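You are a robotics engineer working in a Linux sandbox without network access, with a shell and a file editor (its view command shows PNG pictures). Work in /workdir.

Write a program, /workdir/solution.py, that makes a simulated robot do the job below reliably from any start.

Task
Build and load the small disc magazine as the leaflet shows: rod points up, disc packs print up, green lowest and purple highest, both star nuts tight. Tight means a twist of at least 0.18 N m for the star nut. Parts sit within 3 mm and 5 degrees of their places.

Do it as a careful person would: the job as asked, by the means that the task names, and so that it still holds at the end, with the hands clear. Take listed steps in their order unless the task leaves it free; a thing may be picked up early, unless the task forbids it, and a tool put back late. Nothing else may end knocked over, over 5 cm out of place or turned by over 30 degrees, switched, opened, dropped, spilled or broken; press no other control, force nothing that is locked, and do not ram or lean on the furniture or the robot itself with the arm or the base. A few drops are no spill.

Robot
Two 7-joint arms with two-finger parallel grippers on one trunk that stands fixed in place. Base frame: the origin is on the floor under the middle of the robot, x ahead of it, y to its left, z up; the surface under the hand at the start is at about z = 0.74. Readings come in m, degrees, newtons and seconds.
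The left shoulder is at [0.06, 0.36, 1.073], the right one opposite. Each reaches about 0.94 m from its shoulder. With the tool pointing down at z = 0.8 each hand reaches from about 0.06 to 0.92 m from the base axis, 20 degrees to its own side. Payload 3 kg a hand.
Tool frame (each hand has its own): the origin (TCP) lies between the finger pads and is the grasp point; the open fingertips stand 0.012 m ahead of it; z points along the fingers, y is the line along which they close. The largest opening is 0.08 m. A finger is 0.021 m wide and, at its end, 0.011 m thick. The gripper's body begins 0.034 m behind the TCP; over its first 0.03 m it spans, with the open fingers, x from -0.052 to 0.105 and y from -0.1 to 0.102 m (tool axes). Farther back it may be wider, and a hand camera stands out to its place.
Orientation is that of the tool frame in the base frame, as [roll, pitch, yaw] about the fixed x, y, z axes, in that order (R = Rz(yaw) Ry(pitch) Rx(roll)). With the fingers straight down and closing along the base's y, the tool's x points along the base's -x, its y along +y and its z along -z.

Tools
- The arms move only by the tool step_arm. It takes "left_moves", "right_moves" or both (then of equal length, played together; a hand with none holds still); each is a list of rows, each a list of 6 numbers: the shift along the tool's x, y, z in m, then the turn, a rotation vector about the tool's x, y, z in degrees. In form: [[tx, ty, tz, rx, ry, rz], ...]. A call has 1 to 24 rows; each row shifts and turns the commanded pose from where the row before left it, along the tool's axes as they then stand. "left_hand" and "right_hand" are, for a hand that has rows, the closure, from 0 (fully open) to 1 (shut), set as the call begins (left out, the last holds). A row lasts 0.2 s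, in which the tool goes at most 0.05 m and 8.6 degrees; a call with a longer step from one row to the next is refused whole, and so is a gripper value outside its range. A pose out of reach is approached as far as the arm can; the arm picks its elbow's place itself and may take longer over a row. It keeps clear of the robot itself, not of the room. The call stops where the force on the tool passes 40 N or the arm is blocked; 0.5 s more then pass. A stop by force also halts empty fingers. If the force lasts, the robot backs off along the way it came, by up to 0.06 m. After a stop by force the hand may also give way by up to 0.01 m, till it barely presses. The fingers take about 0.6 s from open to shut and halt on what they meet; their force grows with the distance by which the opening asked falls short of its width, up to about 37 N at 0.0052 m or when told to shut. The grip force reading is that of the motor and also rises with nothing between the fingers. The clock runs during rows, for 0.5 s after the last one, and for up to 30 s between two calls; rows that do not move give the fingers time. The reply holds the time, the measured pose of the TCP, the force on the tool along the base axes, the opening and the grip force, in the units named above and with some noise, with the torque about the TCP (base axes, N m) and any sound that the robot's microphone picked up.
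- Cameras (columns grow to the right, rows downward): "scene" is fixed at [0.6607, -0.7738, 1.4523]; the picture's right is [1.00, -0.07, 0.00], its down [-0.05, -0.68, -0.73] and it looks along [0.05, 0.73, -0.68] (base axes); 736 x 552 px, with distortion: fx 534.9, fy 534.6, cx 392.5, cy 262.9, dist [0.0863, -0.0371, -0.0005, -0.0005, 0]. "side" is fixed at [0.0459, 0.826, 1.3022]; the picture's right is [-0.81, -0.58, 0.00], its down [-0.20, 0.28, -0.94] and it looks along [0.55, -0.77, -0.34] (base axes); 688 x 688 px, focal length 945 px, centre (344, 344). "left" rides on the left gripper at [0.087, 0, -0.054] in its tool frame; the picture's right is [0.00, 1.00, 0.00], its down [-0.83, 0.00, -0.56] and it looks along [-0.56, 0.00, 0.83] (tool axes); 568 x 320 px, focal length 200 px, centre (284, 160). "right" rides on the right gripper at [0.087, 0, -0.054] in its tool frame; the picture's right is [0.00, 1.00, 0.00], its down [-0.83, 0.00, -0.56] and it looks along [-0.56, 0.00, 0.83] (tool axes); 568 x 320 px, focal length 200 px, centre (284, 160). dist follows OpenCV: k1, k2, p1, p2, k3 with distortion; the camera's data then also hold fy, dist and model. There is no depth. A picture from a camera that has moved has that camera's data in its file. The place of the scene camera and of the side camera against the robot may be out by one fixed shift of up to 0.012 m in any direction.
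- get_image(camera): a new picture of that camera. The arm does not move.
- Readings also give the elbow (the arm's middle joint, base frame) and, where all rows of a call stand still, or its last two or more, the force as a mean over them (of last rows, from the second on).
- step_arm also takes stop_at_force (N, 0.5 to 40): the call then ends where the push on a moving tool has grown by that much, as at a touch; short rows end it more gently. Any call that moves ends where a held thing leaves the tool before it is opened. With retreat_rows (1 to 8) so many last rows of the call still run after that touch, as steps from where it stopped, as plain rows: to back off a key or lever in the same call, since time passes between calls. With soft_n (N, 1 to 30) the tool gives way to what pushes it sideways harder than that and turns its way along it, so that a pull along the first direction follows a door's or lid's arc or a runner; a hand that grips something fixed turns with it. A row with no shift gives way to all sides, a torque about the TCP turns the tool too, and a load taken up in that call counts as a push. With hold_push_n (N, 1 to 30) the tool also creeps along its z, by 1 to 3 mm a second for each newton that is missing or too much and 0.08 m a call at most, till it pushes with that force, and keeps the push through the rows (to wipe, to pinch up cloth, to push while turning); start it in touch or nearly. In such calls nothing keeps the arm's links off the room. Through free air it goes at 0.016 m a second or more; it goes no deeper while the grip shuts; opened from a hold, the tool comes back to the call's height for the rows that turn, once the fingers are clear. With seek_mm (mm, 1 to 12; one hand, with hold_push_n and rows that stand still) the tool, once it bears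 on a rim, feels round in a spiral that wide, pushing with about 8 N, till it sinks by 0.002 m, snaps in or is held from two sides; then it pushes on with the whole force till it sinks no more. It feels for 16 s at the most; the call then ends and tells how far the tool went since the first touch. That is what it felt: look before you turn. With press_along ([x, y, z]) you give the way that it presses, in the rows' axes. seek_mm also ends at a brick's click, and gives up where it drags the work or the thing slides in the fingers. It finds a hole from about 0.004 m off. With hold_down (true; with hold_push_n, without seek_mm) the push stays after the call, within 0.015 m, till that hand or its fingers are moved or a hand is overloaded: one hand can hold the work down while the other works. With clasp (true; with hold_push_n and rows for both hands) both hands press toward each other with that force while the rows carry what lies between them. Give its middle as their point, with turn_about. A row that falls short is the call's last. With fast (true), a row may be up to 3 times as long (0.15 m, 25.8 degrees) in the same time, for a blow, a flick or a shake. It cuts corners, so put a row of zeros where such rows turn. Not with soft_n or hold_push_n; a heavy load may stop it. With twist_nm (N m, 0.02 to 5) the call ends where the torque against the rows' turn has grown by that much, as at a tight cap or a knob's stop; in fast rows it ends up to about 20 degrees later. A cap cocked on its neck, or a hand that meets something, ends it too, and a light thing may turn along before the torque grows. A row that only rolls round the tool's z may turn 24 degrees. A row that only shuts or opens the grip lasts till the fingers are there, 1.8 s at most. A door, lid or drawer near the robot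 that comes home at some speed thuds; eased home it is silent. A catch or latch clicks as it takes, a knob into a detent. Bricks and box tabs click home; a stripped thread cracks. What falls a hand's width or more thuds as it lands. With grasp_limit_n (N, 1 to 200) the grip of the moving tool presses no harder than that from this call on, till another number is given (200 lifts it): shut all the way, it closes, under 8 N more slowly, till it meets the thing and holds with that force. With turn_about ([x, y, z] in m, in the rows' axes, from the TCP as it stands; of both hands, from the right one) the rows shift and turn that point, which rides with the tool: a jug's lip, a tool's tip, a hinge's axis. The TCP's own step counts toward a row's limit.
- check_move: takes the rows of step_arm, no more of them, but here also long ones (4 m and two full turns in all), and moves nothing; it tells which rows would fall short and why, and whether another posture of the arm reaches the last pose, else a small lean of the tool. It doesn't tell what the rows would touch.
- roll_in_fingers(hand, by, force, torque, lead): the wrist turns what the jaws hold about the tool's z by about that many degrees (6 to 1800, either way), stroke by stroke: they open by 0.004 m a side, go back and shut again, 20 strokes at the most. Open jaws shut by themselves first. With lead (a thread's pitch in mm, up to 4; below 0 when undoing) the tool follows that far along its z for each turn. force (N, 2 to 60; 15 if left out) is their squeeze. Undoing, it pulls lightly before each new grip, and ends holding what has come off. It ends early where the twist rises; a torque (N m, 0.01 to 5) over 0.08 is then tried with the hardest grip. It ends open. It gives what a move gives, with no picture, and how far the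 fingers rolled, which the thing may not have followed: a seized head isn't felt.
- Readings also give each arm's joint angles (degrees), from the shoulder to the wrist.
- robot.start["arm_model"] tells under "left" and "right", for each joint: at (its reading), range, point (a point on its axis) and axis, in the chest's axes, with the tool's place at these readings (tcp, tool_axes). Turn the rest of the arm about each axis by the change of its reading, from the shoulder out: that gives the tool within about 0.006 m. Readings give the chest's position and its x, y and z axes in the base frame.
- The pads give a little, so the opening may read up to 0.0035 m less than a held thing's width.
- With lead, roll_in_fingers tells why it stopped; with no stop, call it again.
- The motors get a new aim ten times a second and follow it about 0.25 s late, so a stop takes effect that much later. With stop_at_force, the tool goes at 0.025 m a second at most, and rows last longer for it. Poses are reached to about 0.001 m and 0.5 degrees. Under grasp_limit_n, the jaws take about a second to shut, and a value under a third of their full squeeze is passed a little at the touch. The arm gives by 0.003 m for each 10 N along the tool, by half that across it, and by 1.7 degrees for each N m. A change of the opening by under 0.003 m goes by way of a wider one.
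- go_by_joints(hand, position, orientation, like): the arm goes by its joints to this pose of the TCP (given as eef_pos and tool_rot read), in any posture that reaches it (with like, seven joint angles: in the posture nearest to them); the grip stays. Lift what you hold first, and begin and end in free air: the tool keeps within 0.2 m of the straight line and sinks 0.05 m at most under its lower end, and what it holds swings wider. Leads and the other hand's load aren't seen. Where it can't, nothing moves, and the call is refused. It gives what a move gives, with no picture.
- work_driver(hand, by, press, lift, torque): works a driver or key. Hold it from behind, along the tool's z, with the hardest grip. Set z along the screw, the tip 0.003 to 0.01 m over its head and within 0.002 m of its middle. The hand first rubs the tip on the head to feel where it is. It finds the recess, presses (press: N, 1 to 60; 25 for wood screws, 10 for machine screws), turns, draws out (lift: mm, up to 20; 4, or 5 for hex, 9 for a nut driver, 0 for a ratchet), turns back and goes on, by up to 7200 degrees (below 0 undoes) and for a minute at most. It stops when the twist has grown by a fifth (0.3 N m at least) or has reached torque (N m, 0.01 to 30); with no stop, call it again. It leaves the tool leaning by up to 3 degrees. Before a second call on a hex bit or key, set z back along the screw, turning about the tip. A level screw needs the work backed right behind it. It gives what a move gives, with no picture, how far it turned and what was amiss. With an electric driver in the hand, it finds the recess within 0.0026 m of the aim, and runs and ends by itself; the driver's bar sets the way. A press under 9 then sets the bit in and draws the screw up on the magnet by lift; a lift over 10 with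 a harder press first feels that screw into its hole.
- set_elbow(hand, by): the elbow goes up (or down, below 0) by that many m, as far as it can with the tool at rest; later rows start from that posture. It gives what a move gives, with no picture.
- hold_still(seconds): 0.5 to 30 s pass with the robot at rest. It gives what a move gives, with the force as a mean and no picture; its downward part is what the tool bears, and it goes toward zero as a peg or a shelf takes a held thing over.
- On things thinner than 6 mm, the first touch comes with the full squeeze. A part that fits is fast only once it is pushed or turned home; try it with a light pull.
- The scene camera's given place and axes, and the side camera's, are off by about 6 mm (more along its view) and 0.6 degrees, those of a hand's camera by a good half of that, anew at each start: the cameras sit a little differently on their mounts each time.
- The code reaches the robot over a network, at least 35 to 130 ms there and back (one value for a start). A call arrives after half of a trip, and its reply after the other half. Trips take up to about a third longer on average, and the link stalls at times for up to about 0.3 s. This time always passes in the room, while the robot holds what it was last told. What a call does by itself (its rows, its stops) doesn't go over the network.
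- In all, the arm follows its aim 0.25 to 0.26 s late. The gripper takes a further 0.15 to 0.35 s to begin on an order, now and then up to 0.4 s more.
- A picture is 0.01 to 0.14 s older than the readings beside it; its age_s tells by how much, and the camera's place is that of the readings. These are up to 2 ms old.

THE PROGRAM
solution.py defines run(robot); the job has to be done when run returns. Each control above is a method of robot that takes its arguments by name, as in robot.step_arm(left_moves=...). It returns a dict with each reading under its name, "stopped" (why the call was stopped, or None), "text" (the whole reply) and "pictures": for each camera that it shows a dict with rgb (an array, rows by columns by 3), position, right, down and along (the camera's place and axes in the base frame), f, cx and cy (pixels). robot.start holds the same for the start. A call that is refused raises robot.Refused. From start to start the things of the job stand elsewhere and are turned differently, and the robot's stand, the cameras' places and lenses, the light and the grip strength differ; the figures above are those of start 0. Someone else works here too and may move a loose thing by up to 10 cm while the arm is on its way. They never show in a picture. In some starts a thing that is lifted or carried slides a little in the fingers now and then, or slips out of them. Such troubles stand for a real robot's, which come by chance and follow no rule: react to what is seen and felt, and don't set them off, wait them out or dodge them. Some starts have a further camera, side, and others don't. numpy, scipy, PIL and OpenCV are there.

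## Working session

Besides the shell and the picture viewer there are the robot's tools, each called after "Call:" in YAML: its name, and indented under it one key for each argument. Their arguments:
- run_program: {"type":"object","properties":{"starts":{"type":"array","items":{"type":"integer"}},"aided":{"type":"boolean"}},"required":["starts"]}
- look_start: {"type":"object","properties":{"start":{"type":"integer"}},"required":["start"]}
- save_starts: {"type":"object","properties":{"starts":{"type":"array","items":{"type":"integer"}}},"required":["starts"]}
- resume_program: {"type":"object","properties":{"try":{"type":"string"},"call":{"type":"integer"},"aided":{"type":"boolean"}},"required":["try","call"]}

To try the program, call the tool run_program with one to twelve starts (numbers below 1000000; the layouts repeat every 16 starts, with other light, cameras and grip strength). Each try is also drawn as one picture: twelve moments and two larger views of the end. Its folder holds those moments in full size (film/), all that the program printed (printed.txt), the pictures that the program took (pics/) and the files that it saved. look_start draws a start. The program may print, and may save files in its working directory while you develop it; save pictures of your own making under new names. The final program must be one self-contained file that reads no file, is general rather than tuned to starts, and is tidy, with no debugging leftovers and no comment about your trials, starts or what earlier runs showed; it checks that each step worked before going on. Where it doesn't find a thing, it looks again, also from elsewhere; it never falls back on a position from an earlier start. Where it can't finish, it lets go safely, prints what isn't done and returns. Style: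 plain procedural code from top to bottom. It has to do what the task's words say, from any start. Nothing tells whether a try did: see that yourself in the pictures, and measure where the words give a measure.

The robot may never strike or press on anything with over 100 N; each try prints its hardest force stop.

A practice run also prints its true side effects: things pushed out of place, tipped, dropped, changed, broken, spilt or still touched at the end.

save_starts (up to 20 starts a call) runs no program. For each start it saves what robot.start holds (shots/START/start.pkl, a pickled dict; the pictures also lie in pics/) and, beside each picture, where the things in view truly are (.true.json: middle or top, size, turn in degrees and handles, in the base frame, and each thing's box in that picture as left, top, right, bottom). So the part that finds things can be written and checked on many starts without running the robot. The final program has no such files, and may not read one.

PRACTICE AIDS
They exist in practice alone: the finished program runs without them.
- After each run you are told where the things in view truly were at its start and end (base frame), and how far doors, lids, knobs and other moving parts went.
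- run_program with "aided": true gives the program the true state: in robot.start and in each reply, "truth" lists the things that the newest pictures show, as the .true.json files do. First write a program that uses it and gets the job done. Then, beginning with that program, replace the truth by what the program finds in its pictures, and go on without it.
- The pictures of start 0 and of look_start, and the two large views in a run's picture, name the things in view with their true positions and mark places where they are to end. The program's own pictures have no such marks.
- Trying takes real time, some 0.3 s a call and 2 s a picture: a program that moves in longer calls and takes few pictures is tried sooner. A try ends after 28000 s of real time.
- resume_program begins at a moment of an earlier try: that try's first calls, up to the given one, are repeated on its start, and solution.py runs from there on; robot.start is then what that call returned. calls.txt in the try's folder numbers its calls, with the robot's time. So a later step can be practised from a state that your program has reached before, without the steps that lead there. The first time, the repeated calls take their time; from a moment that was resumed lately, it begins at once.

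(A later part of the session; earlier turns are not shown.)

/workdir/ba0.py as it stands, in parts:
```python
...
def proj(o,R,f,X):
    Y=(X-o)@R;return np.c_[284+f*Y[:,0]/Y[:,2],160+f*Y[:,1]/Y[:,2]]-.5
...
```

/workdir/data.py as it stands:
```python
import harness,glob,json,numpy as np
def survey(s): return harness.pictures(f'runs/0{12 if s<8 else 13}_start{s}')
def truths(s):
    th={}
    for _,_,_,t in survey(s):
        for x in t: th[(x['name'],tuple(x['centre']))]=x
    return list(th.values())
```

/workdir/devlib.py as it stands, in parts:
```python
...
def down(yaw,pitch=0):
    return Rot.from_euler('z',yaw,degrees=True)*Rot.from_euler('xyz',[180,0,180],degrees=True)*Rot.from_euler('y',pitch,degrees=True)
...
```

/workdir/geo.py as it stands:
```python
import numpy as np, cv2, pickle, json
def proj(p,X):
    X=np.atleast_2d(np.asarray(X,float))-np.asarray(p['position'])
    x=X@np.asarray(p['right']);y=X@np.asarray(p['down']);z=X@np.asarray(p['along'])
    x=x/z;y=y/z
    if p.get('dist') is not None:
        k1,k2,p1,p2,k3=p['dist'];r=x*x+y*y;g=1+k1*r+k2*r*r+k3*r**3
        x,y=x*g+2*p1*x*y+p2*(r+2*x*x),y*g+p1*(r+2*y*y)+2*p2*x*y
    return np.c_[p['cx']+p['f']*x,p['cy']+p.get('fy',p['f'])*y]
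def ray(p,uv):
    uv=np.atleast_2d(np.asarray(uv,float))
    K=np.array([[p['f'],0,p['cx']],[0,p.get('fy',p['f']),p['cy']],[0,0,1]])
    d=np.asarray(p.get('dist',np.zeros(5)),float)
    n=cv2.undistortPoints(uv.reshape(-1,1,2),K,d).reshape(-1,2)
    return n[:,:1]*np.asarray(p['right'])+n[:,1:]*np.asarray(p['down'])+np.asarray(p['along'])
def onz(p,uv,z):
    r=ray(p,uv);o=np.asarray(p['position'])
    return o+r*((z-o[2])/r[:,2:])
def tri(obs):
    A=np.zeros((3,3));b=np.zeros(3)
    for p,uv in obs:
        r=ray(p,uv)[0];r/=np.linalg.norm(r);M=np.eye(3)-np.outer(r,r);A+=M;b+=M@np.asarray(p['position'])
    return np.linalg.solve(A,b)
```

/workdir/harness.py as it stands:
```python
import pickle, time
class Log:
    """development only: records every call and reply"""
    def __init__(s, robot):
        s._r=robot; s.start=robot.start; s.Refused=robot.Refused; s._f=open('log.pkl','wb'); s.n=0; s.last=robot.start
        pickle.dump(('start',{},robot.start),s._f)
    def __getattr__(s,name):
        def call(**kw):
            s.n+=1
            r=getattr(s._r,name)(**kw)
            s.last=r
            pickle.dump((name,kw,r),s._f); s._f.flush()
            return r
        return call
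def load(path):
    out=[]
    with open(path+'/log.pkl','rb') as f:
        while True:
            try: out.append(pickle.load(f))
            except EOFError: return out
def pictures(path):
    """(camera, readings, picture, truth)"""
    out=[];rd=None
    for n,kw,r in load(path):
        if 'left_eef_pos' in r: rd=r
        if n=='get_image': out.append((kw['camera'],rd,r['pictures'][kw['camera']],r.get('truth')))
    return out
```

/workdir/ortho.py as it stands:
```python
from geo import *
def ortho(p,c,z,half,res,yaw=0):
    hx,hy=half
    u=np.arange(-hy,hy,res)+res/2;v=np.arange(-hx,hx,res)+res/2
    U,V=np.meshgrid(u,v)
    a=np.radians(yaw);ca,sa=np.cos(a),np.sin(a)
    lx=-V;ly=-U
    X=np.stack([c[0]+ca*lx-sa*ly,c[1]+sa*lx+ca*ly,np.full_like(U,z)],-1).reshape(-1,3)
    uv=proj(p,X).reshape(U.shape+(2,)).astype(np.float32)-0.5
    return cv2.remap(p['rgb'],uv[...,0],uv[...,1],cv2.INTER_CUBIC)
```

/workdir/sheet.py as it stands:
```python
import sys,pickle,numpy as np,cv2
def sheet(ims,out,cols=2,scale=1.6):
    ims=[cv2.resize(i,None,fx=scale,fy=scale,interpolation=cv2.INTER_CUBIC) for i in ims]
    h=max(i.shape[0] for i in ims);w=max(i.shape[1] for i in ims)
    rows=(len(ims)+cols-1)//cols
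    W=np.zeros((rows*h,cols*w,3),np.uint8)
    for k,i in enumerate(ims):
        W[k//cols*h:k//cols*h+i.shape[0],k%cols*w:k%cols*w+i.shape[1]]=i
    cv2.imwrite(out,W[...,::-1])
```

View /workdir/v/a.png

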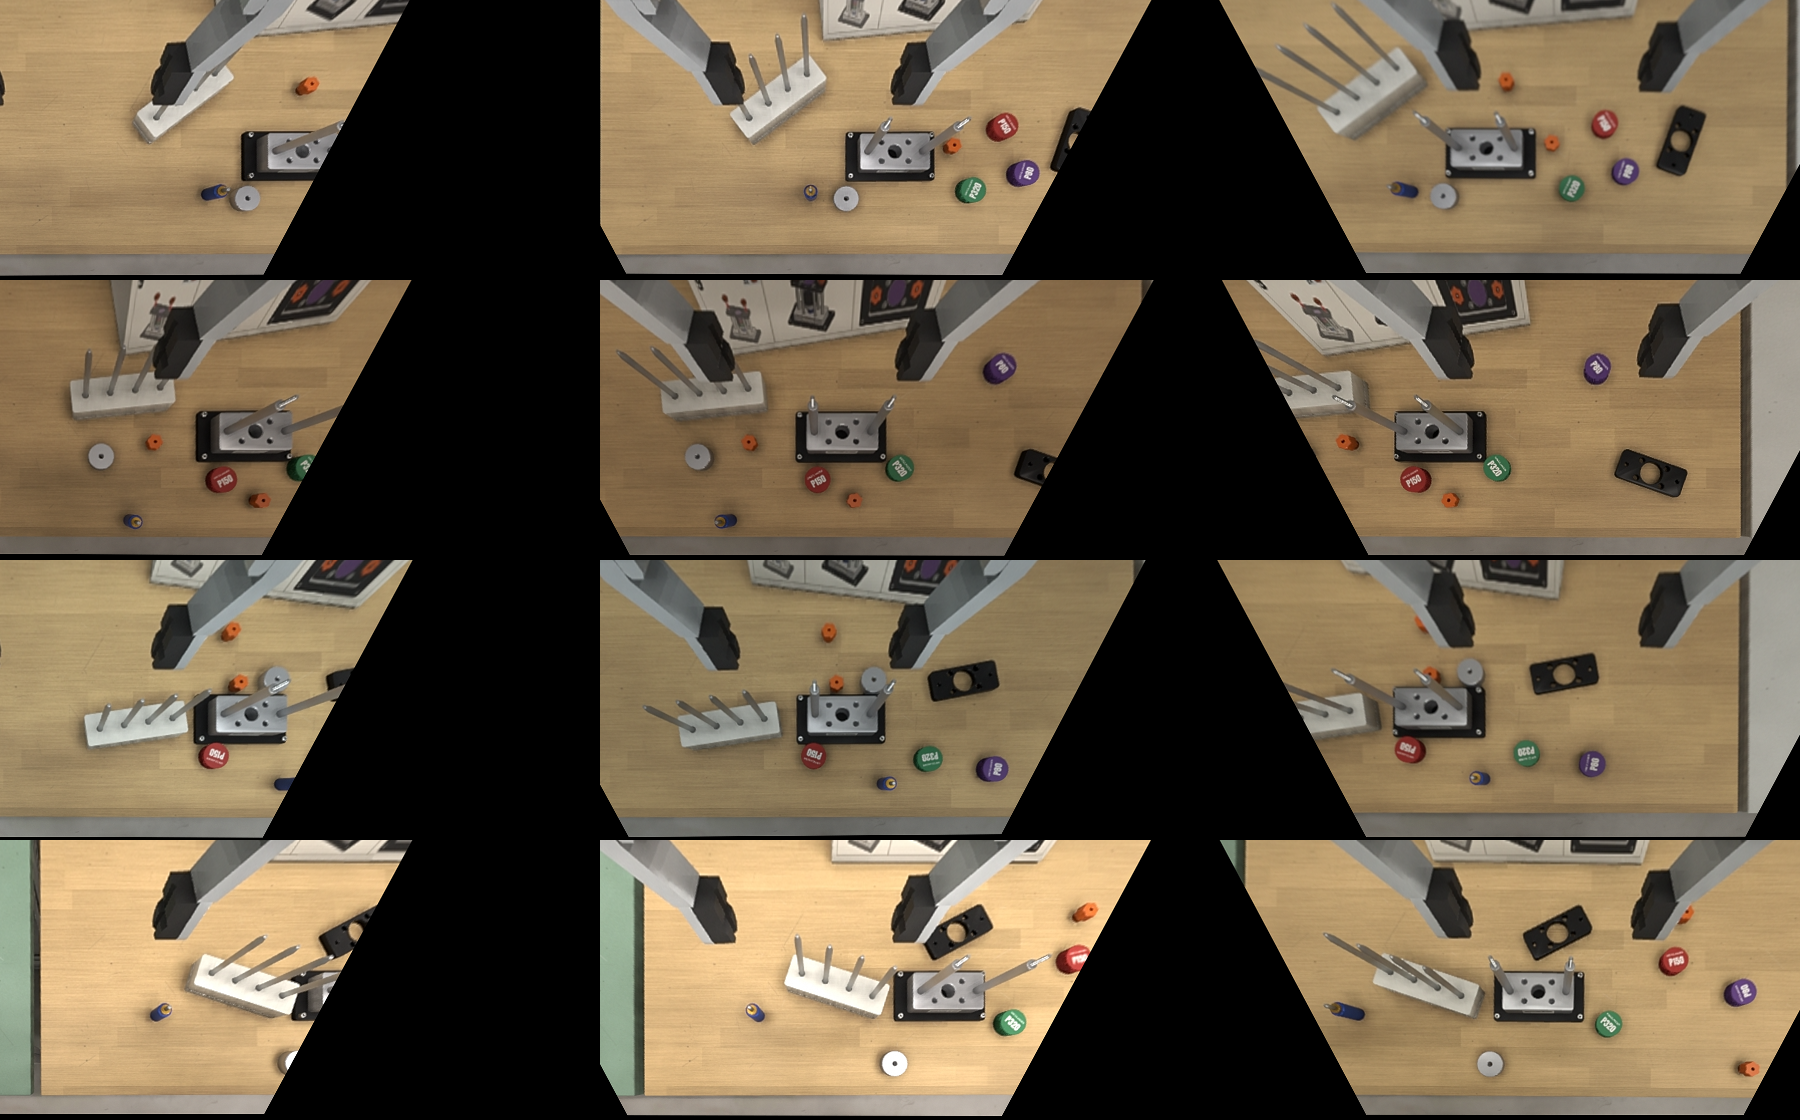

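```bash
cd /workdir; python - <<'EOF'
from data import *
from ortho import *
np.set_printoptions(suppress=True,precision=2,linewidth=200)
import collections
st=collections.defaultdict(list)
def feat(rgb,wood):
    l=np.log(rgb+8.)-np.log(wood+8.)
    return np.stack([l.mean(-1),l[...,0]-l[...,1],l[...,2]-l[...,1]],-1)
for s in range(16):
    T=truths(s)
    for c,rd,p,t in survey(s):
        o=ortho(p,(.73,-.05),.74,(.18,.45),.004).reshape(-1,3);o=o[o.sum(1)>0];wood=np.median(o,0)
        st['woodrgb'].append(wood);f=feat(o,wood)
        ok=np.abs(f[:,1:]).max(1)<.15
        st['woodsd'].append(1.48*np.median(np.abs(f),0))
        for x in T:
            n=x['name'];z=x['foot_top_z'][1];cen=np.array(x['centre'])
            if n=='lift cylinder':z=.76
            uv=proj(p,[cen[0],cen[1],z])[0]
            if not(20<uv[0]<p['rgb'].shape[1]-20 and 15<uv[1]<(205 if c!='scene' else 530)):continue
            if n in('leaflet','worn disc','guide rod','new disc','vane block'):continue
            r={'star nut':.009,'lift cylinder':.008,'ring plate':.028,'rod block':.02}.get(n,.018)
            f=feat(ortho(p,cen,z,(r,r),.001).reshape(-1,3),wood)
            d=np.hypot(f[:,1],f[:,2])
            if 'pack' in n:
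                dd=np.hypot(f[:,1]+.22,f[:,2]-.36);f=f[dd>np.percentile(dd,60)]
            elif n in('star nut','lift cylinder'):f=f[d>np.percentile(d,50)]
            st[n].append(np.median(f,0))
for k,v in st.items():
    print(k,len(v));print(np.percentile(v,[0,4,50,96,100],axis=0).T)
EOF
```

```text
woodrgb 80
[[121.   131.16 155.   189.52 235.  ]
 [102.   106.48 131.   164.84 192.  ]
 [ 70.    78.    93.   123.84 138.  ]]
woodsd 80
[[0.06 0.07 0.09 0.2  0.31]
 [0.01 0.01 0.01 0.06 0.18]
 [0.01 0.01 0.02 0.08 0.39]]
lift cylinder 53
[[-1.13 -1.02 -0.68  0.05  0.54]
 [-0.43 -0.4  -0.28  0.01  0.03]
 [-0.03  0.11  0.76  0.86  0.9 ]]
lift plate 51
[[-0.3  -0.13  0.15  0.4   0.49]
 [-0.18 -0.17 -0.15 -0.02 -0.  ]
 [ 0.01  0.08  0.31  0.32  0.32]]
fine disc pack 57
[[-0.59 -0.57 -0.46 -0.02  0.48]
 [-0.8  -0.78 -0.69 -0.05  0.02]
 [-0.16 -0.06 -0.03  0.01  0.29]]
medium disc pack 54
[[-0.92 -0.78 -0.57  0.04  0.28]
 [-0.15 -0.11  0.72  0.83  0.87]
 [ 0.01  0.18  0.23  0.26  0.29]]
coarse disc pack 45
[[-0.57 -0.56 -0.41 -0.26  0.03]
 [-0.11  0.07  0.15  0.18  0.19]
 [ 0.    0.53  0.83  0.89  0.9 ]]
ring plate 46
[[-1.42 -1.39 -0.92  0.4   0.54]
 [-0.15 -0.13 -0.02  0.01  0.03]
 [-0.1   0.01  0.08  0.28  0.29]]
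star nut 80
[[-0.95 -0.7  -0.34  0.09  0.56]
 [-0.14 -0.12  0.48  0.53  0.54]
 [-0.47 -0.46 -0.26  0.24  0.28]]
rod block 30
[[-0.82  0.07  0.25  0.3   0.32]
 [-0.19 -0.16 -0.14 -0.11 -0.1 ]
 [ 0.14  0.23  0.26  0.28  0.28]]
```

```bash
cd /workdir; python - <<'EOF'
import pickle,numpy as np
from sheet import sheet
s=pickle.load(open('runs/005_start0/shots.pkl','rb'))
for i,x in enumerate(s):
    if x[0] in('left','right'):print(i,x[0],x[1][x[0]+'_eef_pos'],x[1][x[0]+'_tool_rot'],x[1][x[0]+'_width'])
h=[x[2]['rgb'][60:320,134:434] for x in s if x[0] in('left','right')]
s=pickle.load(open('runs/003_start0/shots.pkl','rb'))
h+=[s[i][2]['rgb'][0:260,134:434] for i in (2,17,13,23)]
sheet(h[:20],'v/a.png',5,1.3)
EOF
```

```text
0 left [0.7307, -0.0298, 0.8073] [-179.6, 0.3, 119.8] 0.0245
1 left [0.7304, -0.0296, 0.8158] [179.8, 0.3, 119.8] 0.0485
3 left [0.7125, -0.0557, 0.8606] [-179.6, -0.3, 154.9] 0.009
4 left [0.7479, -0.0556, 0.86] [179.7, -0.1, 155.0] 0.0086
5 left [0.7125, -0.0043, 0.8599] [180.0, 15.1, 155.4] 0.0091
6 left [0.7477, -0.0048, 0.8598] [-179.9, 21.8, 155.3] 0.0092
8 right [0.7305, -0.0297, 0.8774] [-180.0, 0.0, -89.8] 0.0485
10 right [0.7306, -0.0302, 0.8783] [179.9, -0.3, -90.0] 0.0483
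12 right [0.7297, -0.0298, 0.8781] [179.9, 0.2, -90.0] 0.0485
14 right [0.7298, -0.03, 0.8802] [180.0, 0.1, -89.9] 0.0575
16 right [0.7291, -0.029, 0.9289] [-179.9, -0.3, -89.9] 0.0747
```

View /workdir/v/a.png

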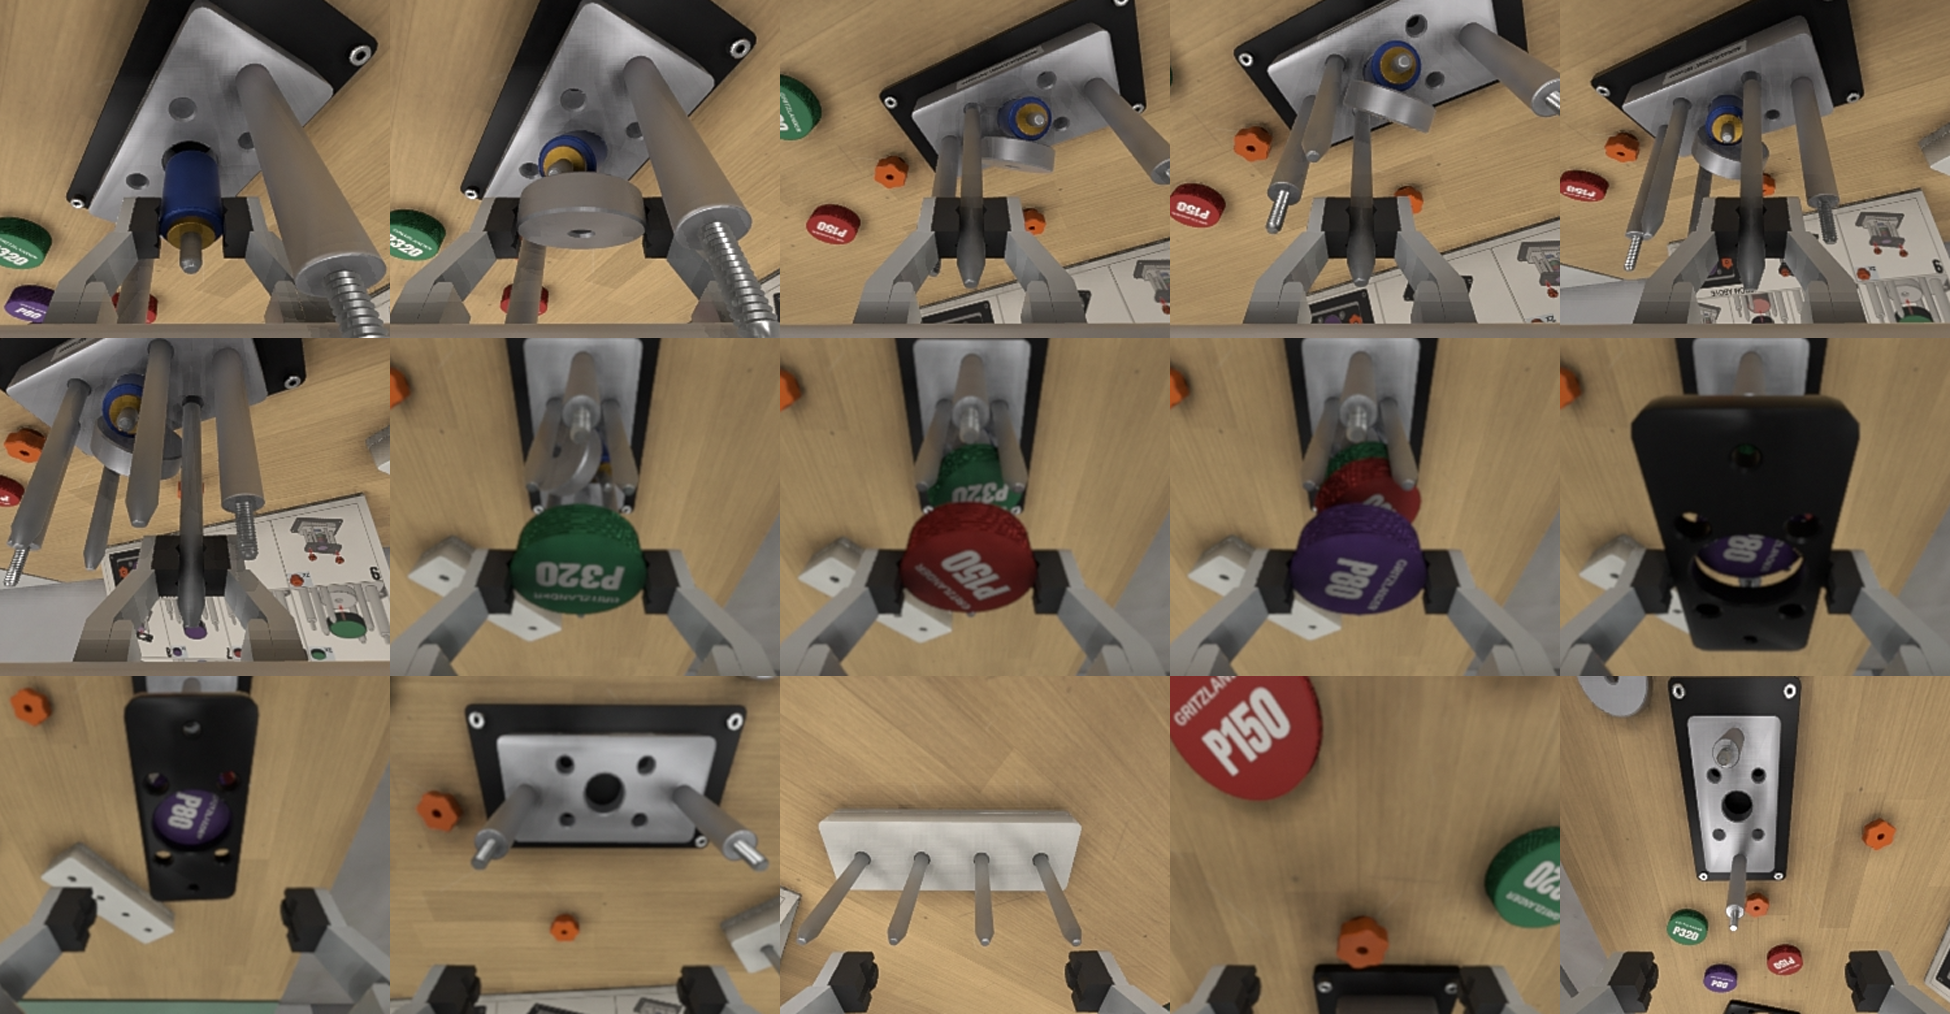

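```bash
cd /workdir; cat > p1.py <<'EOF'
"""Builds and loads the small disc magazine: lift cylinder, lift plate, four guide rods,
the green, red and purple disc packs, the ring plate and two star nuts."""
import cv2
import numpy as np
from scipy.spatial.transform import Rotation

# ---------------------------------------------------------------- the robot

HANDS = {"left": 1, "right": -1}
ARM, WRIST_OFFSET, HAND_LENGTH = 0.716, 0.088, 0.207
OPEN = 0.08
STILL = [0.0] * 6

# ---------------------------------------------------------------- the parts

TABLE = 0.74
ROD_HOLES = [(x, y) for x in (-0.018, 0.018) for y in (-0.0255, 0.0255)]
POSTS = [(0, -0.052), (0, 0.052)]
BLOCK_HOLES = [(x, 0) for x in (-0.069, -0.023, 0.023, 0.069)]
PACKS = ("green", "red", "purple")

# How the colour changes across an outline, from outside to inside; ANY takes every change.
LIGHT, DARK, ANY = (0.4, 0.4, 0.4), (-0.4, -0.4, -0.4), (0, 0, 0)
PALE, BLUE, GREEN, RED, PURPLE = (-0.3, 0, 1), (-1, 0, 1), (-1, 1, 0), (1, -1, 0), (0, -1, 1)

# Each part is a list of upright prisms: x, y, half length, half width, corner radius, foot, top, edge colour.
# A prism without height is an outline on a flat face.
SHAPES = {
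    "base": [(0, 0, 0.0495, 0.0895, 0.004, 0, 0.0065, DARK), (0, 0, 0.0343, 0.0663, 0.004, 0.0275, 0.0275, LIGHT),
             (0, 0, 0.0133, 0.0133, 0.0133, 0.0275, 0.0275, DARK)]
            + [(x, y, 0.0054, 0.0054, 0.0054, 0.0275, 0.0275, DARK) for x, y in ROD_HOLES]
            + [(x, y, 0.007, 0.007, 0.007, 0.07, 0.105, ANY) for x, y in POSTS]
            + [(x, y, 0.003, 0.003, 0.003, 0.105, 0.12, ANY) for x, y in POSTS],
    "block": [(0, 0, 0.095, 0.03, 0.004, 0.028, 0.028, PALE)],
    "rod": [(0, 0, 0.005, 0.005, 0.005, 0.02, 0.098, ANY), (0, 0, 0.0025, 0.0025, 0.0025, 0.106, 0.106, ANY)],
    "cylinder": [(0, 0, 0.013, 0.013, 0.013, 0, 0.034, BLUE), (0, 0, 0.004, 0.004, 0.004, 0.037, 0.049, ANY)],
    "plate": [(0, 0, 0.025, 0.025, 0.025, 0, 0.014, PALE), (0, 0, 0.005, 0.005, 0.005, 0.014, 0.014, DARK)],
    "green": [(0, 0, 0.025, 0.025, 0.025, 0, 0.015, GREEN)],
    "red": [(0, 0, 0.025, 0.025, 0.025, 0, 0.015, RED)],
    "purple": [(0, 0, 0.025, 0.025, 0.025, 0, 0.015, PURPLE)],
    "ring": [(0, 0, 0.029, 0.066, 0.008, 0, 0.01, DARK)],
    "nut": [(0, 0, 0.0142, 0.0142, 0.0142, 0.008, 0.018, RED), (0, 0, 0.003, 0.003, 0.003, 0.018, 0.018, DARK)],
}

# Colours as log(red / green) and log(blue / green), taken against the wood of the table.
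HUES = {"wood": (0, 0), "grey": (-0.15, 0.29), "blue": (-0.32, 0.78), "green": (-0.68, -0.04),
        "red": (0.75, 0.24), "purple": (0.16, 0.83), "orange": (0.48, -0.34)}

state = {}


def call(name, **arguments):
    reply = getattr(state["robot"], name)(**arguments)
    if "left_eef_pos" in reply:
        state["reading"] = reply
    return reply


def reading(hand, name):
    return state["reading"][hand + "_" + name]


# ---------------------------------------------------------------- geometry

def wrap(angle):
    return (angle + 180) % 360 - 180


def upright(x, y, z=0.0, yaw=0.0):
    """The 4 x 4 frame of an upright thing; a part's origin is the middle of its underside."""
    frame = np.eye(4)
    frame[:3, :3] = Rotation.from_euler("z", yaw, degrees=True).as_matrix()
    frame[:3, 3] = x, y, z
    return frame


def heading(frame):
    return np.degrees(np.arctan2(frame[1, 0], frame[0, 0]))


def carried(frame, points):
    return np.asarray(points) @ frame[:3, :3].T + frame[:3, 3]


def tool_axes(poses):
    """Rotations of tool poses [x, y, z, roll, pitch, yaw]; with zero angles the fingers point straight down."""
    angles = np.asarray(poses, float)[..., 3:] * [1, -1, 1] + [180, 0, 180]
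    return Rotation.from_euler("xyz", angles.reshape(-1, 3), degrees=True).as_matrix().reshape(angles.shape + (3,))


def tool_frame(tool):
    frame = upright(*tool[:3])
    frame[:3, :3] = tool_axes(tool)
    return frame


def shoulder(hand):
    return np.add(state["robot"].start["chest position"], state["robot"].start["arm_model"][hand]["point"][0])


def bearing(hand, places):
    away = np.asarray(places)[..., :2] - shoulder(hand)[:2]
    return np.degrees(np.arctan2(away[..., 1], away[..., 0]))


def unwound(hand, poses, last_joint=-45):
    """The same poses with the yaw on the turn that puts the last joint nearest to the given angle."""
    poses = np.array(poses, float)
    middle = bearing(hand, poses) + HANDS[hand] * last_joint
    poses[..., 5] = middle + wrap(poses[..., 5] - middle)
    return poses


def pose(hand):
    roll, pitch, yaw = reading(hand, "tool_rot")
    return unwound(hand, [*reading(hand, "eef_pos"), wrap(roll - 180), -pitch, yaw - 180], reading(hand, "joint angles")[6])


def wrist(hand, poses):
    axis = tool_axes(poses)[..., 2]
    flange = np.asarray(poses)[..., :3] - HAND_LENGTH * axis
    out = flange - shoulder(hand)
    out -= axis * np.sum(out * axis, -1, keepdims=True)
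    return flange - WRIST_OFFSET * out / np.linalg.norm(out, axis=-1, keepdims=True)


def spare_reach(hand, poses):
    return ARM - np.linalg.norm(wrist(hand, poses) - shoulder(hand), axis=-1)


def within_reach(hand, poses, spare):
    """The poses, drawn in toward the shoulder where the arm is too short for them."""
    poses = np.array(poses, float)
    toward = np.radians(bearing(hand, poses))
    for _ in range(3):
        short = np.maximum(spare - spare_reach(hand, poses), 0)
        poses[..., 0] -= short * np.cos(toward)
        poses[..., 1] -= short * np.sin(toward)
    return poses


# ---------------------------------------------------------------- pictures

def finger_corners(width):
    return [np.array([(x, side * (width / 2 + out), z) for x in (-0.0105, 0.0105)
                      for out, z in ((0, 0.012), (0.011, 0.012), (0, -0.034), (0.026, -0.034))]) for side in (-1, 1)]


def lens(view):
    """Place, axes and zoom of a view's camera, corrected by what is known of its mount."""
    mount = state["mounts"].get(view["camera"], np.zeros(7))
    return (view["position"] + view["axes"] @ mount[:3],
            view["axes"] @ Rotation.from_rotvec(mount[3:6]).as_matrix(), 1 + mount[6])


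def project(view, points):
    eye, axes, zoom = lens(view)
    local = (points - eye) @ axes
    flat = local[..., :2] / np.maximum(local[..., 2:], 1e-3)
    square = np.minimum(np.sum(flat ** 2, -1, keepdims=True), 1)
    return view["centre"] + zoom * view["focal"] * flat * (1 + view["dist"][0] * square + view["dist"][1] * square ** 2)


def sample(image, pixels, method=cv2.INTER_LINEAR):
    return cv2.remap(image, np.float32(np.clip(pixels, -9, 9999)), None, method)


def as_view(camera, picture):
    rgb = np.float32(picture["rgb"])
    logs = np.log(rgb + 8)
    hue = (logs[..., [0, 2]] - logs[..., 1:2]).reshape(-1, 2)
    warm = (np.abs(hue[:, 0] - 0.18) < 0.17) & (np.abs(hue[:, 1] + 0.36) < 0.2)
    view = {"camera": camera, "rgb": cv2.GaussianBlur(rgb, (0, 0), 0.7), "position": np.array(picture["position"]),
            "axes": Rotation.from_matrix(np.c_[picture["right"], picture["down"], picture["along"]]).as_matrix(),
            "focal": np.array([picture["f"], picture.get("fy", picture["f"])]), "dist": picture.get("dist", (0, 0)),
            "centre": np.array([picture["cx"], picture["cy"]]) - 0.5,
            "wood": np.median(logs.reshape(-1, 3)[warm] if warm.any() else logs.reshape(-1, 3), axis=0)}
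    clear = np.zeros(rgb.shape[:2], np.uint8)
    clear[2:-2, 2:-2] = 1
    if camera in HANDS:
        clear[-20:] = 0
        for corners in finger_corners(reading(camera, "width")):
            hull = cv2.convexHull(np.int32(project(view, carried(tool_frame(pose(camera)), corners))))
            cv2.fillPoly(clear, [hull], 0)
            cv2.polylines(clear, [hull], True, 0, 6 if camera in state["mounts"] else 30)
    view["clear"] = np.float32(clear)
    return view


def look(camera):
    return as_view(camera, call("get_image", camera=camera)["pictures"][camera])


# ---------------------------------------------------------------- finding parts roughly, by colour and size

CELL = 0.003
MAP_X, MAP_Y = np.meshgrid(np.arange(0.42, 1.12, CELL), np.arange(-0.78, 0.78, CELL), indexing="ij")

# For each part: its colour, the height at which that is mapped, the turns to try and the least score.
SEARCH = {"base": ("black", 0.007, range(-90, 90, 6), 0.45), "block": ("grey", 0.02, range(0, 180, 6), 0.5),
          "ring": ("black", 0.007, range(0, 180, 6), 0.5), "plate": ("grey", 0.011, [0], 0.55),
          "cylinder": ("blue", 0.02, [0], 0.2), "nut": ("orange", 0.013, [0], 0.35),
          **{colour: (colour, 0.011, [0], 0.35) for colour in PACKS}}


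def outside(x, y, half_x, half_y, radius):
    """Signed distance from the outline of a rounded rectangle."""
    x, y = np.abs(x) - half_x + radius, np.abs(y) - half_y + radius
    return np.hypot(np.maximum(x, 0), np.maximum(y, 0)) + np.minimum(np.maximum(x, y), 0) - radius


def colour_maps(view, height):
    """The view as seen from straight above at that height over the table, as one mask for each colour."""
    pixels = project(view, np.dstack([MAP_X, MAP_Y, np.full_like(MAP_X, TABLE + height)]))
    logs = np.log(sample(view["rgb"], pixels) + 8) - view["wood"]
    hue = logs[..., [0, 2]] - logs[..., 1:2]
    nearest = np.argmin([np.sum((hue - colour) ** 2, -1) for colour in HUES.values()], axis=0)
    clear = sample(view["clear"], pixels) > 0.5
    black = (logs.mean(-1) < -0.75) & (nearest < 2)
    maps = {name: clear & ~black & (nearest == index) for index, name in enumerate(HUES)}
    return {name: np.float32(mask) for name, mask in dict(maps, black=clear & black, clear=clear).items()}


def stencils(kind, yaw):
    """Weights that score a part's colour against its surroundings, and the band around the part."""
    size = SHAPES[kind][0][2:5]
    cells = int((np.hypot(*size[:2]) + 0.016) / CELL)
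    across, along = np.mgrid[-cells:cells + 1, -cells:cells + 1] * CELL
    x, y, _ = np.moveaxis(np.dstack([across, along, 0 * along]) @ upright(0, 0, 0, yaw)[:3, :3], -1, 0)
    edge = outside(x, y, *size)
    body, band = edge < -0.001, (edge > 0.004) & (edge < 0.016)
    core = {"base": outside(x, y, 0.0343, 0.0663, 0), "ring": np.hypot(x, y) - 0.021}.get(kind)
    if core is None:
        weights = body / body.sum() - band / band.sum()
    else:
        body, hole = body & (core > 0.002), core < -0.005
        weights = body / body.sum() - 0.6 * band / band.sum() - 0.6 * hole / hole.sum()
    return np.float32(weights), np.float32(band / band.sum())


def candidates(kind, view):
    """The likeliest places of a part on the table in one view, as (score, frame)."""
    colour, height, yaws, least = SEARCH[kind]
    if height not in view:
        view[height] = colour_maps(view, height)
    maps = view[height]
    scores = np.array([cv2.filter2D(maps[colour], -1, stencils(kind, yaw)[0], borderType=cv2.BORDER_CONSTANT) for yaw in yaws])
    best, found = scores.max(0), []
    for _ in range(8):
        cell = np.unravel_index(best.argmax(), best.shape)
        if best[cell] < least:
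            break
        yaw = yaws[scores[:, cell[0], cell[1]].argmax()]
        band = stencils(kind, yaw)[1]
        wood = np.sum(band * cv2.getRectSubPix(maps["wood"], band.shape, (float(cell[1]), float(cell[0]))))
        if wood > 0.2:
            found.append((best[cell] + 0.2 * wood, upright(MAP_X[cell], MAP_Y[cell], TABLE, yaw)))
        best[np.hypot(MAP_X - MAP_X[cell], MAP_Y - MAP_Y[cell]) < 1.7 * max(SHAPES[kind][0][2:4])] = 0
    return found
EOF
cat > t1.py <<'EOF'
from p1 import *
from data import *
import types,time,sys
NAME={'cylinder':'lift cylinder','plate':'lift plate','green':'fine disc pack','red':'medium disc pack','purple':'coarse disc pack','ring':'ring plate','nut':'star nut','block':'rod block'}
def setup(path):
    st=harness.load(path)[0][2]
    state.update(robot=types.SimpleNamespace(start=st),reading=st,mounts={})
if __name__=='__main__':
  import collections
  good=collections.defaultdict(list);bad=collections.defaultdict(list)
  for s in range(16):
    setup(f'runs/0{12 if s<8 else 13}_start{s}');T=truths(s);t0=time.time()
    best=collections.defaultdict(float);bases=[]
    for c,rd,p,t in survey(s):
        state['reading']=rd;v=as_view(c,p)
        for k in SEARCH:
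            for sc,F in candidates(k,v):
                if k=='base':bases.append((round(float(sc),2),*np.round(F[:2,3],3).tolist(),int(round(heading(F)))));continue
                d=[(np.hypot(*(F[:2,3]-x['centre'][:2])),i) for i,x in enumerate(T) if x['name']==NAME[k]]
                e,i=min(d)
                if e<.02: best[(k,i)]=max(best[(k,i)],sc if c!='scene' else 0)
                else: bad[k].append((round(float(sc),2),s,c,*np.round(F[:2,3],2).tolist()))
    for k,n in NAME.items():
        for i,x in enumerate(T):
            if x['name']==n:good[k].append(round(float(best[(k,i)]),2))
    print(s,round(time.time()-t0,1),sorted(bases)[::-1][:6:2])
  for k in NAME:print(k,sorted(good[k])[:8],'\n    bad',len(bad[k]),sorted(bad[k])[::-1][:5])
EOF
python t1.py
```

```text
0 6.7 [(0.72, 0.726, -0.03, 0)]
1 6.7 [(0.83, 0.75, 0.192, 0), (0.67, 0.729, 0.174, 0)]
2 6.8 [(0.78, 0.72, 0.069, 0), (0.69, 0.726, 0.069, 0)]
3 6.1 [(0.72, 0.732, -0.03, 0)]
4 5.9 [(0.76, 0.741, 0.087, 0), (0.62, 0.735, 0.072, 0)]
5 6.5 [(0.81, 0.741, 0.069, 0), (0.63, 0.735, 0.069, 0)]
6 6.5 [(0.68, 0.729, -0.03, 0), (0.54, 0.762, 0.579, -90)]
7 6.0 [(0.72, 0.735, -0.126, 0), (0.66, 0.729, -0.129, 0)]
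8 6.5 [(0.72, 0.735, -0.027, 0), (0.67, 0.729, -0.03, 0)]
9 6.2 [(0.74, 0.726, -0.129, 0), (0.64, 0.729, -0.129, 0)]
10 6.3 [(0.7, 0.732, 0.018, 0), (0.66, 0.732, 0.021, 0)]
11 5.8 [(0.74, 0.732, 0.042, 0), (0.68, 0.729, 0.018, 0)]
12 6.1 [(0.79, 0.732, -0.006, 0), (0.68, 0.726, -0.033, 0)]
13 5.6 [(0.71, 0.729, -0.03, 0)]
14 5.7 [(0.74, 0.729, 0.015, 0), (0.67, 0.723, 0.015, 0)]
15 6.2 [(0.78, 0.717, 0.066, 0), (0.68, 0.732, 0.069, 0)]
cylinder [0.94, 0.95, 0.96, 0.98, 0.99, 1.0, 1.01, 1.02] 
    bad 16 [(1.13, 11, 'scene', 0.64, 0.18), (1.09, 1, 'scene', 0.85, 0.17), (1.06, 4, 'left', 0.59, 0.0), (1.05, 5, 'scene', 0.59, -0.01), (1.05, 4, 'scene', 0.62, 0.01)]
plate [1.08, 1.1, 1.13, 1.18, 1.18, 1.19, 1.19, 1.2] 
    bad 279 [(1.19, 15, 'scene', 0.57, 0.28), (1.19, 11, 'scene', 0.6, 0.31), (1.19, 1, 'scene', 0.92, 0.33), (1.11, 4, 'scene', 0.82, 0.03), (0.92, 6, 'scene', 0.72, 0.11)]
green [0.86, 0.87, 0.88, 0.89, 0.89, 0.9, 0.91, 0.92] 
    bad 4 [(0.95, 12, 'scene', 0.61, -0.17), (0.92, 4, 'scene', 0.66, -0.08), (0.91, 7, 'scene', 0.62, -0.11), (0.9, 11, 'scene', 0.86, -0.3)]
red [0.82, 0.84, 0.87, 0.87, 0.88, 0.88, 0.88, 0.89] 
    bad 6 [(0.95, 7, 'scene', 0.82, -0.36), (0.92, 1, 'scene', 0.63, 0.23), (0.86, 4, 'scene', 0.67, 0.14), (0.68, 11, 'scene', 0.76, -0.09), (0.63, 0, 'scene', 0.8, -0.28)]
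purple [0.9, 0.92, 0.93, 0.94, 0.94, 0.94, 0.95, 0.95] 
    bad 7 [(1.01, 7, 'scene', 0.6, -0.34), (0.99, 6, 'scene', 0.73, -0.44), (0.99, 1, 'scene', 0.68, 0.04), (0.96, 11, 'scene', 0.6, 0.02), (0.91, 4, 'scene', 0.64, -0.21)]
ring [1.11, 1.15, 1.15, 1.16, 1.17, 1.17, 1.17, 1.18] 
    bad 18 [(1.2, 12, 'scene', 0.73, -0.22), (1.2, 4, 'scene', 0.82, -0.15), (1.19, 11, 'scene', 0.88, -0.08), (1.13, 0, 'scene', 0.77, -0.43), (1.04, 1, 'scene', 0.84, -0.04)]
nut [1.03, 1.1, 1.13, 1.16, 1.16, 1.16, 1.17, 1.17] 
    bad 19 [(1.2, 12, 'scene', 0.85, -0.21), (1.2, 12, 'scene', 0.71, -0.34), (1.2, 1, 'scene', 0.91, 0.17), (1.18, 6, 'scene', 0.82, -0.16), (1.18, 4, 'scene', 0.91, 0.11)]
block [0.64, 0.74, 0.77, 0.79, 0.79, 0.79, 0.87, 0.87] 
    bad 307 [(1.07, 6, 'scene', 0.85, 0.12), (1.04, 12, 'scene', 0.72, 0.18), (1.02, 11, 'right', 0.81, 0.24), (0.89, 9, 'right', 0.78, -0.75), (0.86, 7, 'right', 0.78, -0.75)]
```

```bash
cd /workdir; cat > p2.py <<'EOF'


# ---------------------------------------------------------------- fitting a part's outline to a picture

def rim(half_x, half_y, radius):
    """Points and outward normals along a rounded rectangle."""
    angles = np.linspace(0, 2 * np.pi, int(12 + 1400 * radius), endpoint=False)
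    normals = np.c_[np.cos(angles), np.sin(angles)]
    if radius == half_x == half_y:
        return normals * radius, normals
    points, normals = [], []
    for side in (-1, 1):
        points += [(side * half_x, y) for y in np.linspace(-1, 1, int(600 * half_y)) * (half_y - radius)]
        normals += [(side, 0)] * (len(points) - len(normals))
        points += [(x, side * half_y) for x in np.linspace(-1, 1, int(600 * half_x)) * (half_x - radius)]
        normals += [(0, side)] * (len(points) - len(normals))
    return np.array(points), np.array(normals, float)


def outline(kind, eye):
    """Rows of point, outward normal, tangent and edge colour for a part seen from eye, in the part's frame."""
    rows = []
    for x, y, half_x, half_y, radius, foot, top, colour in SHAPES[kind]:
        points, normals = rim(half_x, half_y, radius)
        points = points + (x, y)
        facing = np.sum(normals * (eye[:2] - points), axis=1) > 0
        heights = np.where(facing == (eye[2] > top), foot, top)
        rows += [[*point, height, *normal, 0, -normal[1], normal[0], 0, *colour] for point, height, normal in zip(points, heights, normals)]
        sight = eye[:2] - (x, y)
        if half_x == radius and top - foot > 0.011 and np.hypot(*sight) > 2 * radius:
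            for side in (-1, 1):
                angle = np.arctan2(sight[1], sight[0]) + side * np.arccos(radius / np.hypot(*sight))
                rows += [[x + radius * np.cos(angle), y + radius * np.sin(angle), height, np.cos(angle), np.sin(angle), 0, 0, 0, 1, *colour]
                         for height in np.arange(foot + 0.002, top - 0.001, 0.003)]
    return np.array(rows)


def edge_profiles(kind, frame, view, span):
    """Outline points, their pixels, the ways across the outline, and the edge strength up to span pixels from it."""
    rows = outline(kind, carried(np.linalg.inv(frame), lens(view)[0]))
    rows = rows[sample(view["clear"], project(view, carried(frame, rows[None, :, :3])))[0] > 0.5]
    if len(rows) < 8:
        return None
    pixels = project(view, carried(frame, rows[:, :3]))
    outward, along = (project(view, carried(frame, rows[:, :3] + 1e-4 * rows[:, k:k + 3])) - pixels for k in (3, 6))
    across = along[:, ::-1] * (-1, 1) / np.linalg.norm(along, axis=1, keepdims=True)
    across *= np.sign(np.sum(across * outward, axis=1, keepdims=True))
    steps = np.arange(-4 * span - 2, 4 * span + 3) / 4
    colours = sample(view["rgb"], pixels[:, None] + across[:, None] * steps[:, None], cv2.INTER_CUBIC)
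    change = (colours[:, :-4] - colours[:, 4:]) * 100 / np.exp(view["wood"].mean())
    strength = np.where(rows[:, 9:].any(1)[:, None], np.sum(change * rows[:, None, 9:], -1), 0.6 * np.linalg.norm(change, axis=-1))
    return rows[:, :3], pixels, across, strength


def matches(kind, frame, view, span):
    """The edges found near the outline: view, part points, pixels, ways across and the share of points that lie on one."""
    profiles = edge_profiles(kind, frame, view, span)
    if profiles is None:
        return view, np.zeros((0, 3)), np.zeros((0, 2)), np.zeros((0, 2)), 0.0
    points, pixels, across, strength = profiles
    peak = np.clip(strength.argmax(1), 1, strength.shape[1] - 2)
    before, top, after = (strength[np.arange(len(peak)), peak + k] for k in (-1, 0, 1))
    offset = (peak + 0.5 * (before - after) / np.minimum(before - 2 * top + after, -1e-6)) / 4 - span
    good = (top > 2.5) & (top >= before) & (top >= after)
    return view, points[good], (pixels + across * offset[:, None])[good], across[good], np.mean(good & (np.abs(offset) < 1.2))


def slopes(view, points, across, pivot):
    """How far edge points move across the outline, in pixels, for each shift and turn about the pivot."""
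    pixels = project(view, points)
    shift = np.stack([np.sum((project(view, points + 1e-5 * axis) - pixels) * across, 1) / 1e-5 for axis in np.eye(3)], axis=1)
    return np.c_[shift, np.cross(points - pivot, shift)]


def displaced(frame, twist):
    frame = frame.copy()
    frame[:3, :3] = Rotation.from_rotvec(twist[3:]).as_matrix() @ frame[:3, :3]
    frame[:3, 3] += twist[:3]
    return frame


def adjust(frame, sights, freedom, cameras=()):
    """Moves the frame along the twists in freedom, and the mounts of the given cameras, onto the matched edges."""
    spread = np.array([0.005] * 3 + [0.008] * 3 + [0.003])
    for _ in range(5):
        design, misses = [], []
        for view, points, found, across, _ in sights:
            points = carried(frame, points)
            pixels = project(view, points)
            eye, axes, _ = lens(view)
            seen = slopes(view, points, across, eye)
            mount = np.c_[-seen[:, :3] @ axes, -seen[:, 3:] @ axes, np.sum((pixels - view["centre"]) * across, 1)] * spread
            design.append(np.hstack([slopes(view, points, across, frame[:3, 3]) @ freedom.T]
                                    + [mount * (view["camera"] == camera) for camera in cameras]))
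            misses.append(np.sum((found - pixels) * across, 1))
        design, misses = np.vstack(design), np.concatenate(misses)
        if not len(misses):
            break
        weighted = design.T / (0.25 + misses ** 2 * min(1, 0.25 / np.median(misses ** 2 + 1e-6)))
        so_far = np.concatenate([np.zeros(len(freedom))] + [state["mounts"][camera] / spread for camera in cameras])
        step = np.linalg.solve(weighted @ design + np.eye(len(so_far)), weighted @ misses - so_far)
        frame = displaced(frame, step[:len(freedom)] @ freedom)
        for camera, change in zip(cameras, step[len(freedom):].reshape(-1, 7)):
            state["mounts"][camera] += change * spread
    return frame


def on_table(kind):
    """The ways in which a part can move on the table, as twists of a likely size."""
    turns = SHAPES[kind][0][2] != SHAPES[kind][0][3]
    return np.diag([0.01, 0.01, 0, 0, 0, 0.1 * turns])[[0, 1, 5]]


def fit(kind, frame, view, freedom, search=0.6):
    """The frame near the given one at which the part's outline lies on edges, and the share of it that does."""
    span = 14
    profiles = edge_profiles(kind, frame, view, span)
    if profiles is None:
        return frame, 0.0
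    points, _, across, strength = profiles
    strength = np.sqrt(np.clip(cv2.blur(np.float32(strength), (5, 1)), 0, 30))
    steps = np.linspace(-search, search, 25)
    trials = np.stack(np.meshgrid(steps, steps, steps[::3] * freedom[2].any()), -1).reshape(-1, 3) @ freedom[:3]
    moves = np.clip(trials @ slopes(view, carried(frame, points), across, frame[:3, 3]).T, -span, span)
    frame = displaced(frame, trials[strength[np.arange(len(points)), np.int32(4 * (moves + span) + 0.5)].sum(1).argmax()])
    for span in (3, 2, 2):
        frame = adjust(frame, [matches(kind, frame, view, span)], freedom)
    return frame, matches(kind, frame, view, 2)[-1]
EOF
cat > mk.sh <<'EOF'
#!/bin/sh
cd /workdir; cat p[0-9].py > prog.py
EOF
chmod +x mk.sh; ./mk.sh; sed -i 's/from p1 import/from prog import/' t1.py
cat > t2.py <<'EOF'
from t1 import *
import collections
good=collections.defaultdict(list);bad=collections.defaultdict(list)
for s in range(16):
    setup(f'runs/0{12 if s<8 else 13}_start{s}');T=truths(s);t0=time.time()
    best=collections.defaultdict(lambda:(0,0));bases=[]
    for c,rd,p,t in survey(s)[:4]:
        state['reading']=rd;v=as_view(c,p)
        for k in SEARCH:
            for sc,F in candidates(k,v)[:3]:
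                F,sup=fit(k,F,v,on_table(k),1.0)
                sc=round(float(sc),2);sup=round(float(sup),2)
                if k=='base':bases.append((sup,sc,*np.round(F[:2,3],3).tolist(),int(round(heading(F)))));continue
                d=[(np.hypot(*(F[:2,3]-x['centre'][:2])),i) for i,x in enumerate(T) if x['name']==NAME[k]]
                e,i=min(d)
                if e<.03: best[(k,i)]=max(best[(k,i)],(sup,sc))
                else: bad[k].append((sup,sc,s,c,*np.round(F[:2,3],2).tolist()))
    for k,n in NAME.items():
        for i,x in enumerate(T):
            if x['name']==n:good[k].append(best[(k,i)])
    print(s,round(time.time()-t0,1),sorted(bases)[::-1][:4])
for k in NAME:print(k,sorted(good[k])[:5],'\n    bad',len(bad[k]),sorted(bad[k])[::-1][:4])
EOF
python t2.py
```

```text
0 6.5 [(0.82, 0.72, 0.727, -0.029, 0), (0.82, 0.7, 0.733, -0.032, 0)]
1 6.3 [(0.84, 0.71, 0.73, 0.173, 0), (0.83, 0.67, 0.731, 0.173, 0), (0.73, 0.65, 0.73, 0.175, 1)]
2 6.3 [(0.84, 0.74, 0.726, 0.069, 0), (0.82, 0.69, 0.727, 0.069, 0), (0.74, 0.65, 0.727, 0.065, 0)]
3 6.3 [(0.86, 0.71, 0.724, -0.031, 0), (0.85, 0.72, 0.734, -0.03, 0)]
4 6.6 [(0.81, 0.73, 0.722, 0.069, 1), (0.7, 0.62, 0.735, 0.071, 0)]
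5 6.8 [(0.84, 0.68, 0.729, 0.07, 0), (0.84, 0.63, 0.734, 0.066, 0), (0.77, 0.62, 0.73, 0.067, 0)]
6 6.6 [(0.87, 0.68, 0.729, -0.032, 0), (0.79, 0.66, 0.737, -0.034, 0)]
7 6.9 [(0.81, 0.72, 0.736, -0.127, 0), (0.73, 0.66, 0.736, -0.125, 0), (0.67, 0.66, 0.729, -0.124, 0)]
8 6.4 [(0.87, 0.69, 0.731, -0.028, 0), (0.85, 0.67, 0.729, -0.029, 0)]
9 6.5 [(0.87, 0.74, 0.727, -0.128, -1), (0.83, 0.66, 0.728, -0.128, 0), (0.74, 0.64, 0.729, -0.128, 0)]
10 6.6 [(0.86, 0.7, 0.733, 0.02, 0), (0.83, 0.67, 0.73, 0.026, 0), (0.77, 0.66, 0.734, 0.019, 0)]
11 6.8 [(0.76, 0.7, 0.734, 0.027, 0), (0.63, 0.68, 0.729, 0.021, 0)]
12 8.0 [(0.85, 0.7, 0.729, -0.031, 0), (0.85, 0.68, 0.727, -0.033, 0)]
13 6.9 [(0.86, 0.71, 0.73, -0.031, 0), (0.84, 0.67, 0.723, -0.034, 0)]
14 8.5 [(0.85, 0.74, 0.731, 0.016, 0), (0.76, 0.69, 0.732, 0.02, 0), (0.72, 0.62, 0.731, 0.018, 0)]
15 7.7 [(0.85, 0.72, 0.731, 0.071, 0), (0.82, 0.68, 0.728, 0.07, 0), (0.69, 0.68, 0.733, 0.07, 0)]
cylinder [(0.74, 0.91), (0.76, 0.95), (0.79, 1.12), (0.8, 1.01), (0.81, 0.69)] 
    bad 2 [(0.0, 1.06, 4, 'left', 0.59, -0.05), (0.0, 0.94, 4, 'right', 0.6, 0.01)]
plate [(0.61, 1.2), (0.65, 1.2), (0.66, 1.08), (0.66, 1.09), (0.69, 1.2)] 
    bad 141 [(0.62, 0.71, 13, 'left', 0.86, 0.27), (0.6, 0.78, 11, 'left', 0.84, 0.27), (0.51, 0.86, 0, 'right', 0.88, 0.13), (0.48, 0.79, 15, 'right', 1.04, -0.01)]
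green [(0.98, 0.89), (1.0, 0.76), (1.0, 0.82), (1.0, 0.84), (1.0, 0.84)] 
    bad 0 []
red [(0.64, 0.88), (0.74, 0.82), (0.79, 0.87), (0.81, 0.65), (0.84, 0.87)] 
    bad 0 []
purple [(1.0, 0.87), (1.0, 0.88), (1.0, 0.9), (1.0, 0.92), (1.0, 0.93)] 
    bad 0 []
ring [(0.99, 1.07), (1.0, 0.69), (1.0, 1.14), (1.0, 1.15), (1.0, 1.16)] 
    bad 9 [(0.64, 0.6, 13, 'right', 0.71, -0.05), (0.63, 0.62, 13, 'left', 0.7, -0.01), (0.62, 0.6, 6, 'left', 0.72, -0.01), (0.6, 0.6, 12, 'right', 0.71, -0.06)]
nut [(0.85, 1.14), (0.85, 1.2), (0.89, 0.97), (0.89, 1.16), (0.91, 1.08)] 
    bad 2 [(0.3, 0.56, 9, 'left', 0.87, -0.38), (0.28, 0.53, 8, 'right', 0.83, 0.03)]
block [(0, 0), (0.81, 0.93), (0.83, 0.89), (0.9, 1.04), (0.91, 0.87)] 
    bad 146 [(0.85, 0.72, 11, 'left', 0.5, 0.39), (0.85, 0.63, 12, 'left', 0.5, 0.39), (0.85, 0.62, 5, 'left', 0.5, 0.12), (0.85, 0.59, 13, 'left', 0.5, 0.39)]
```

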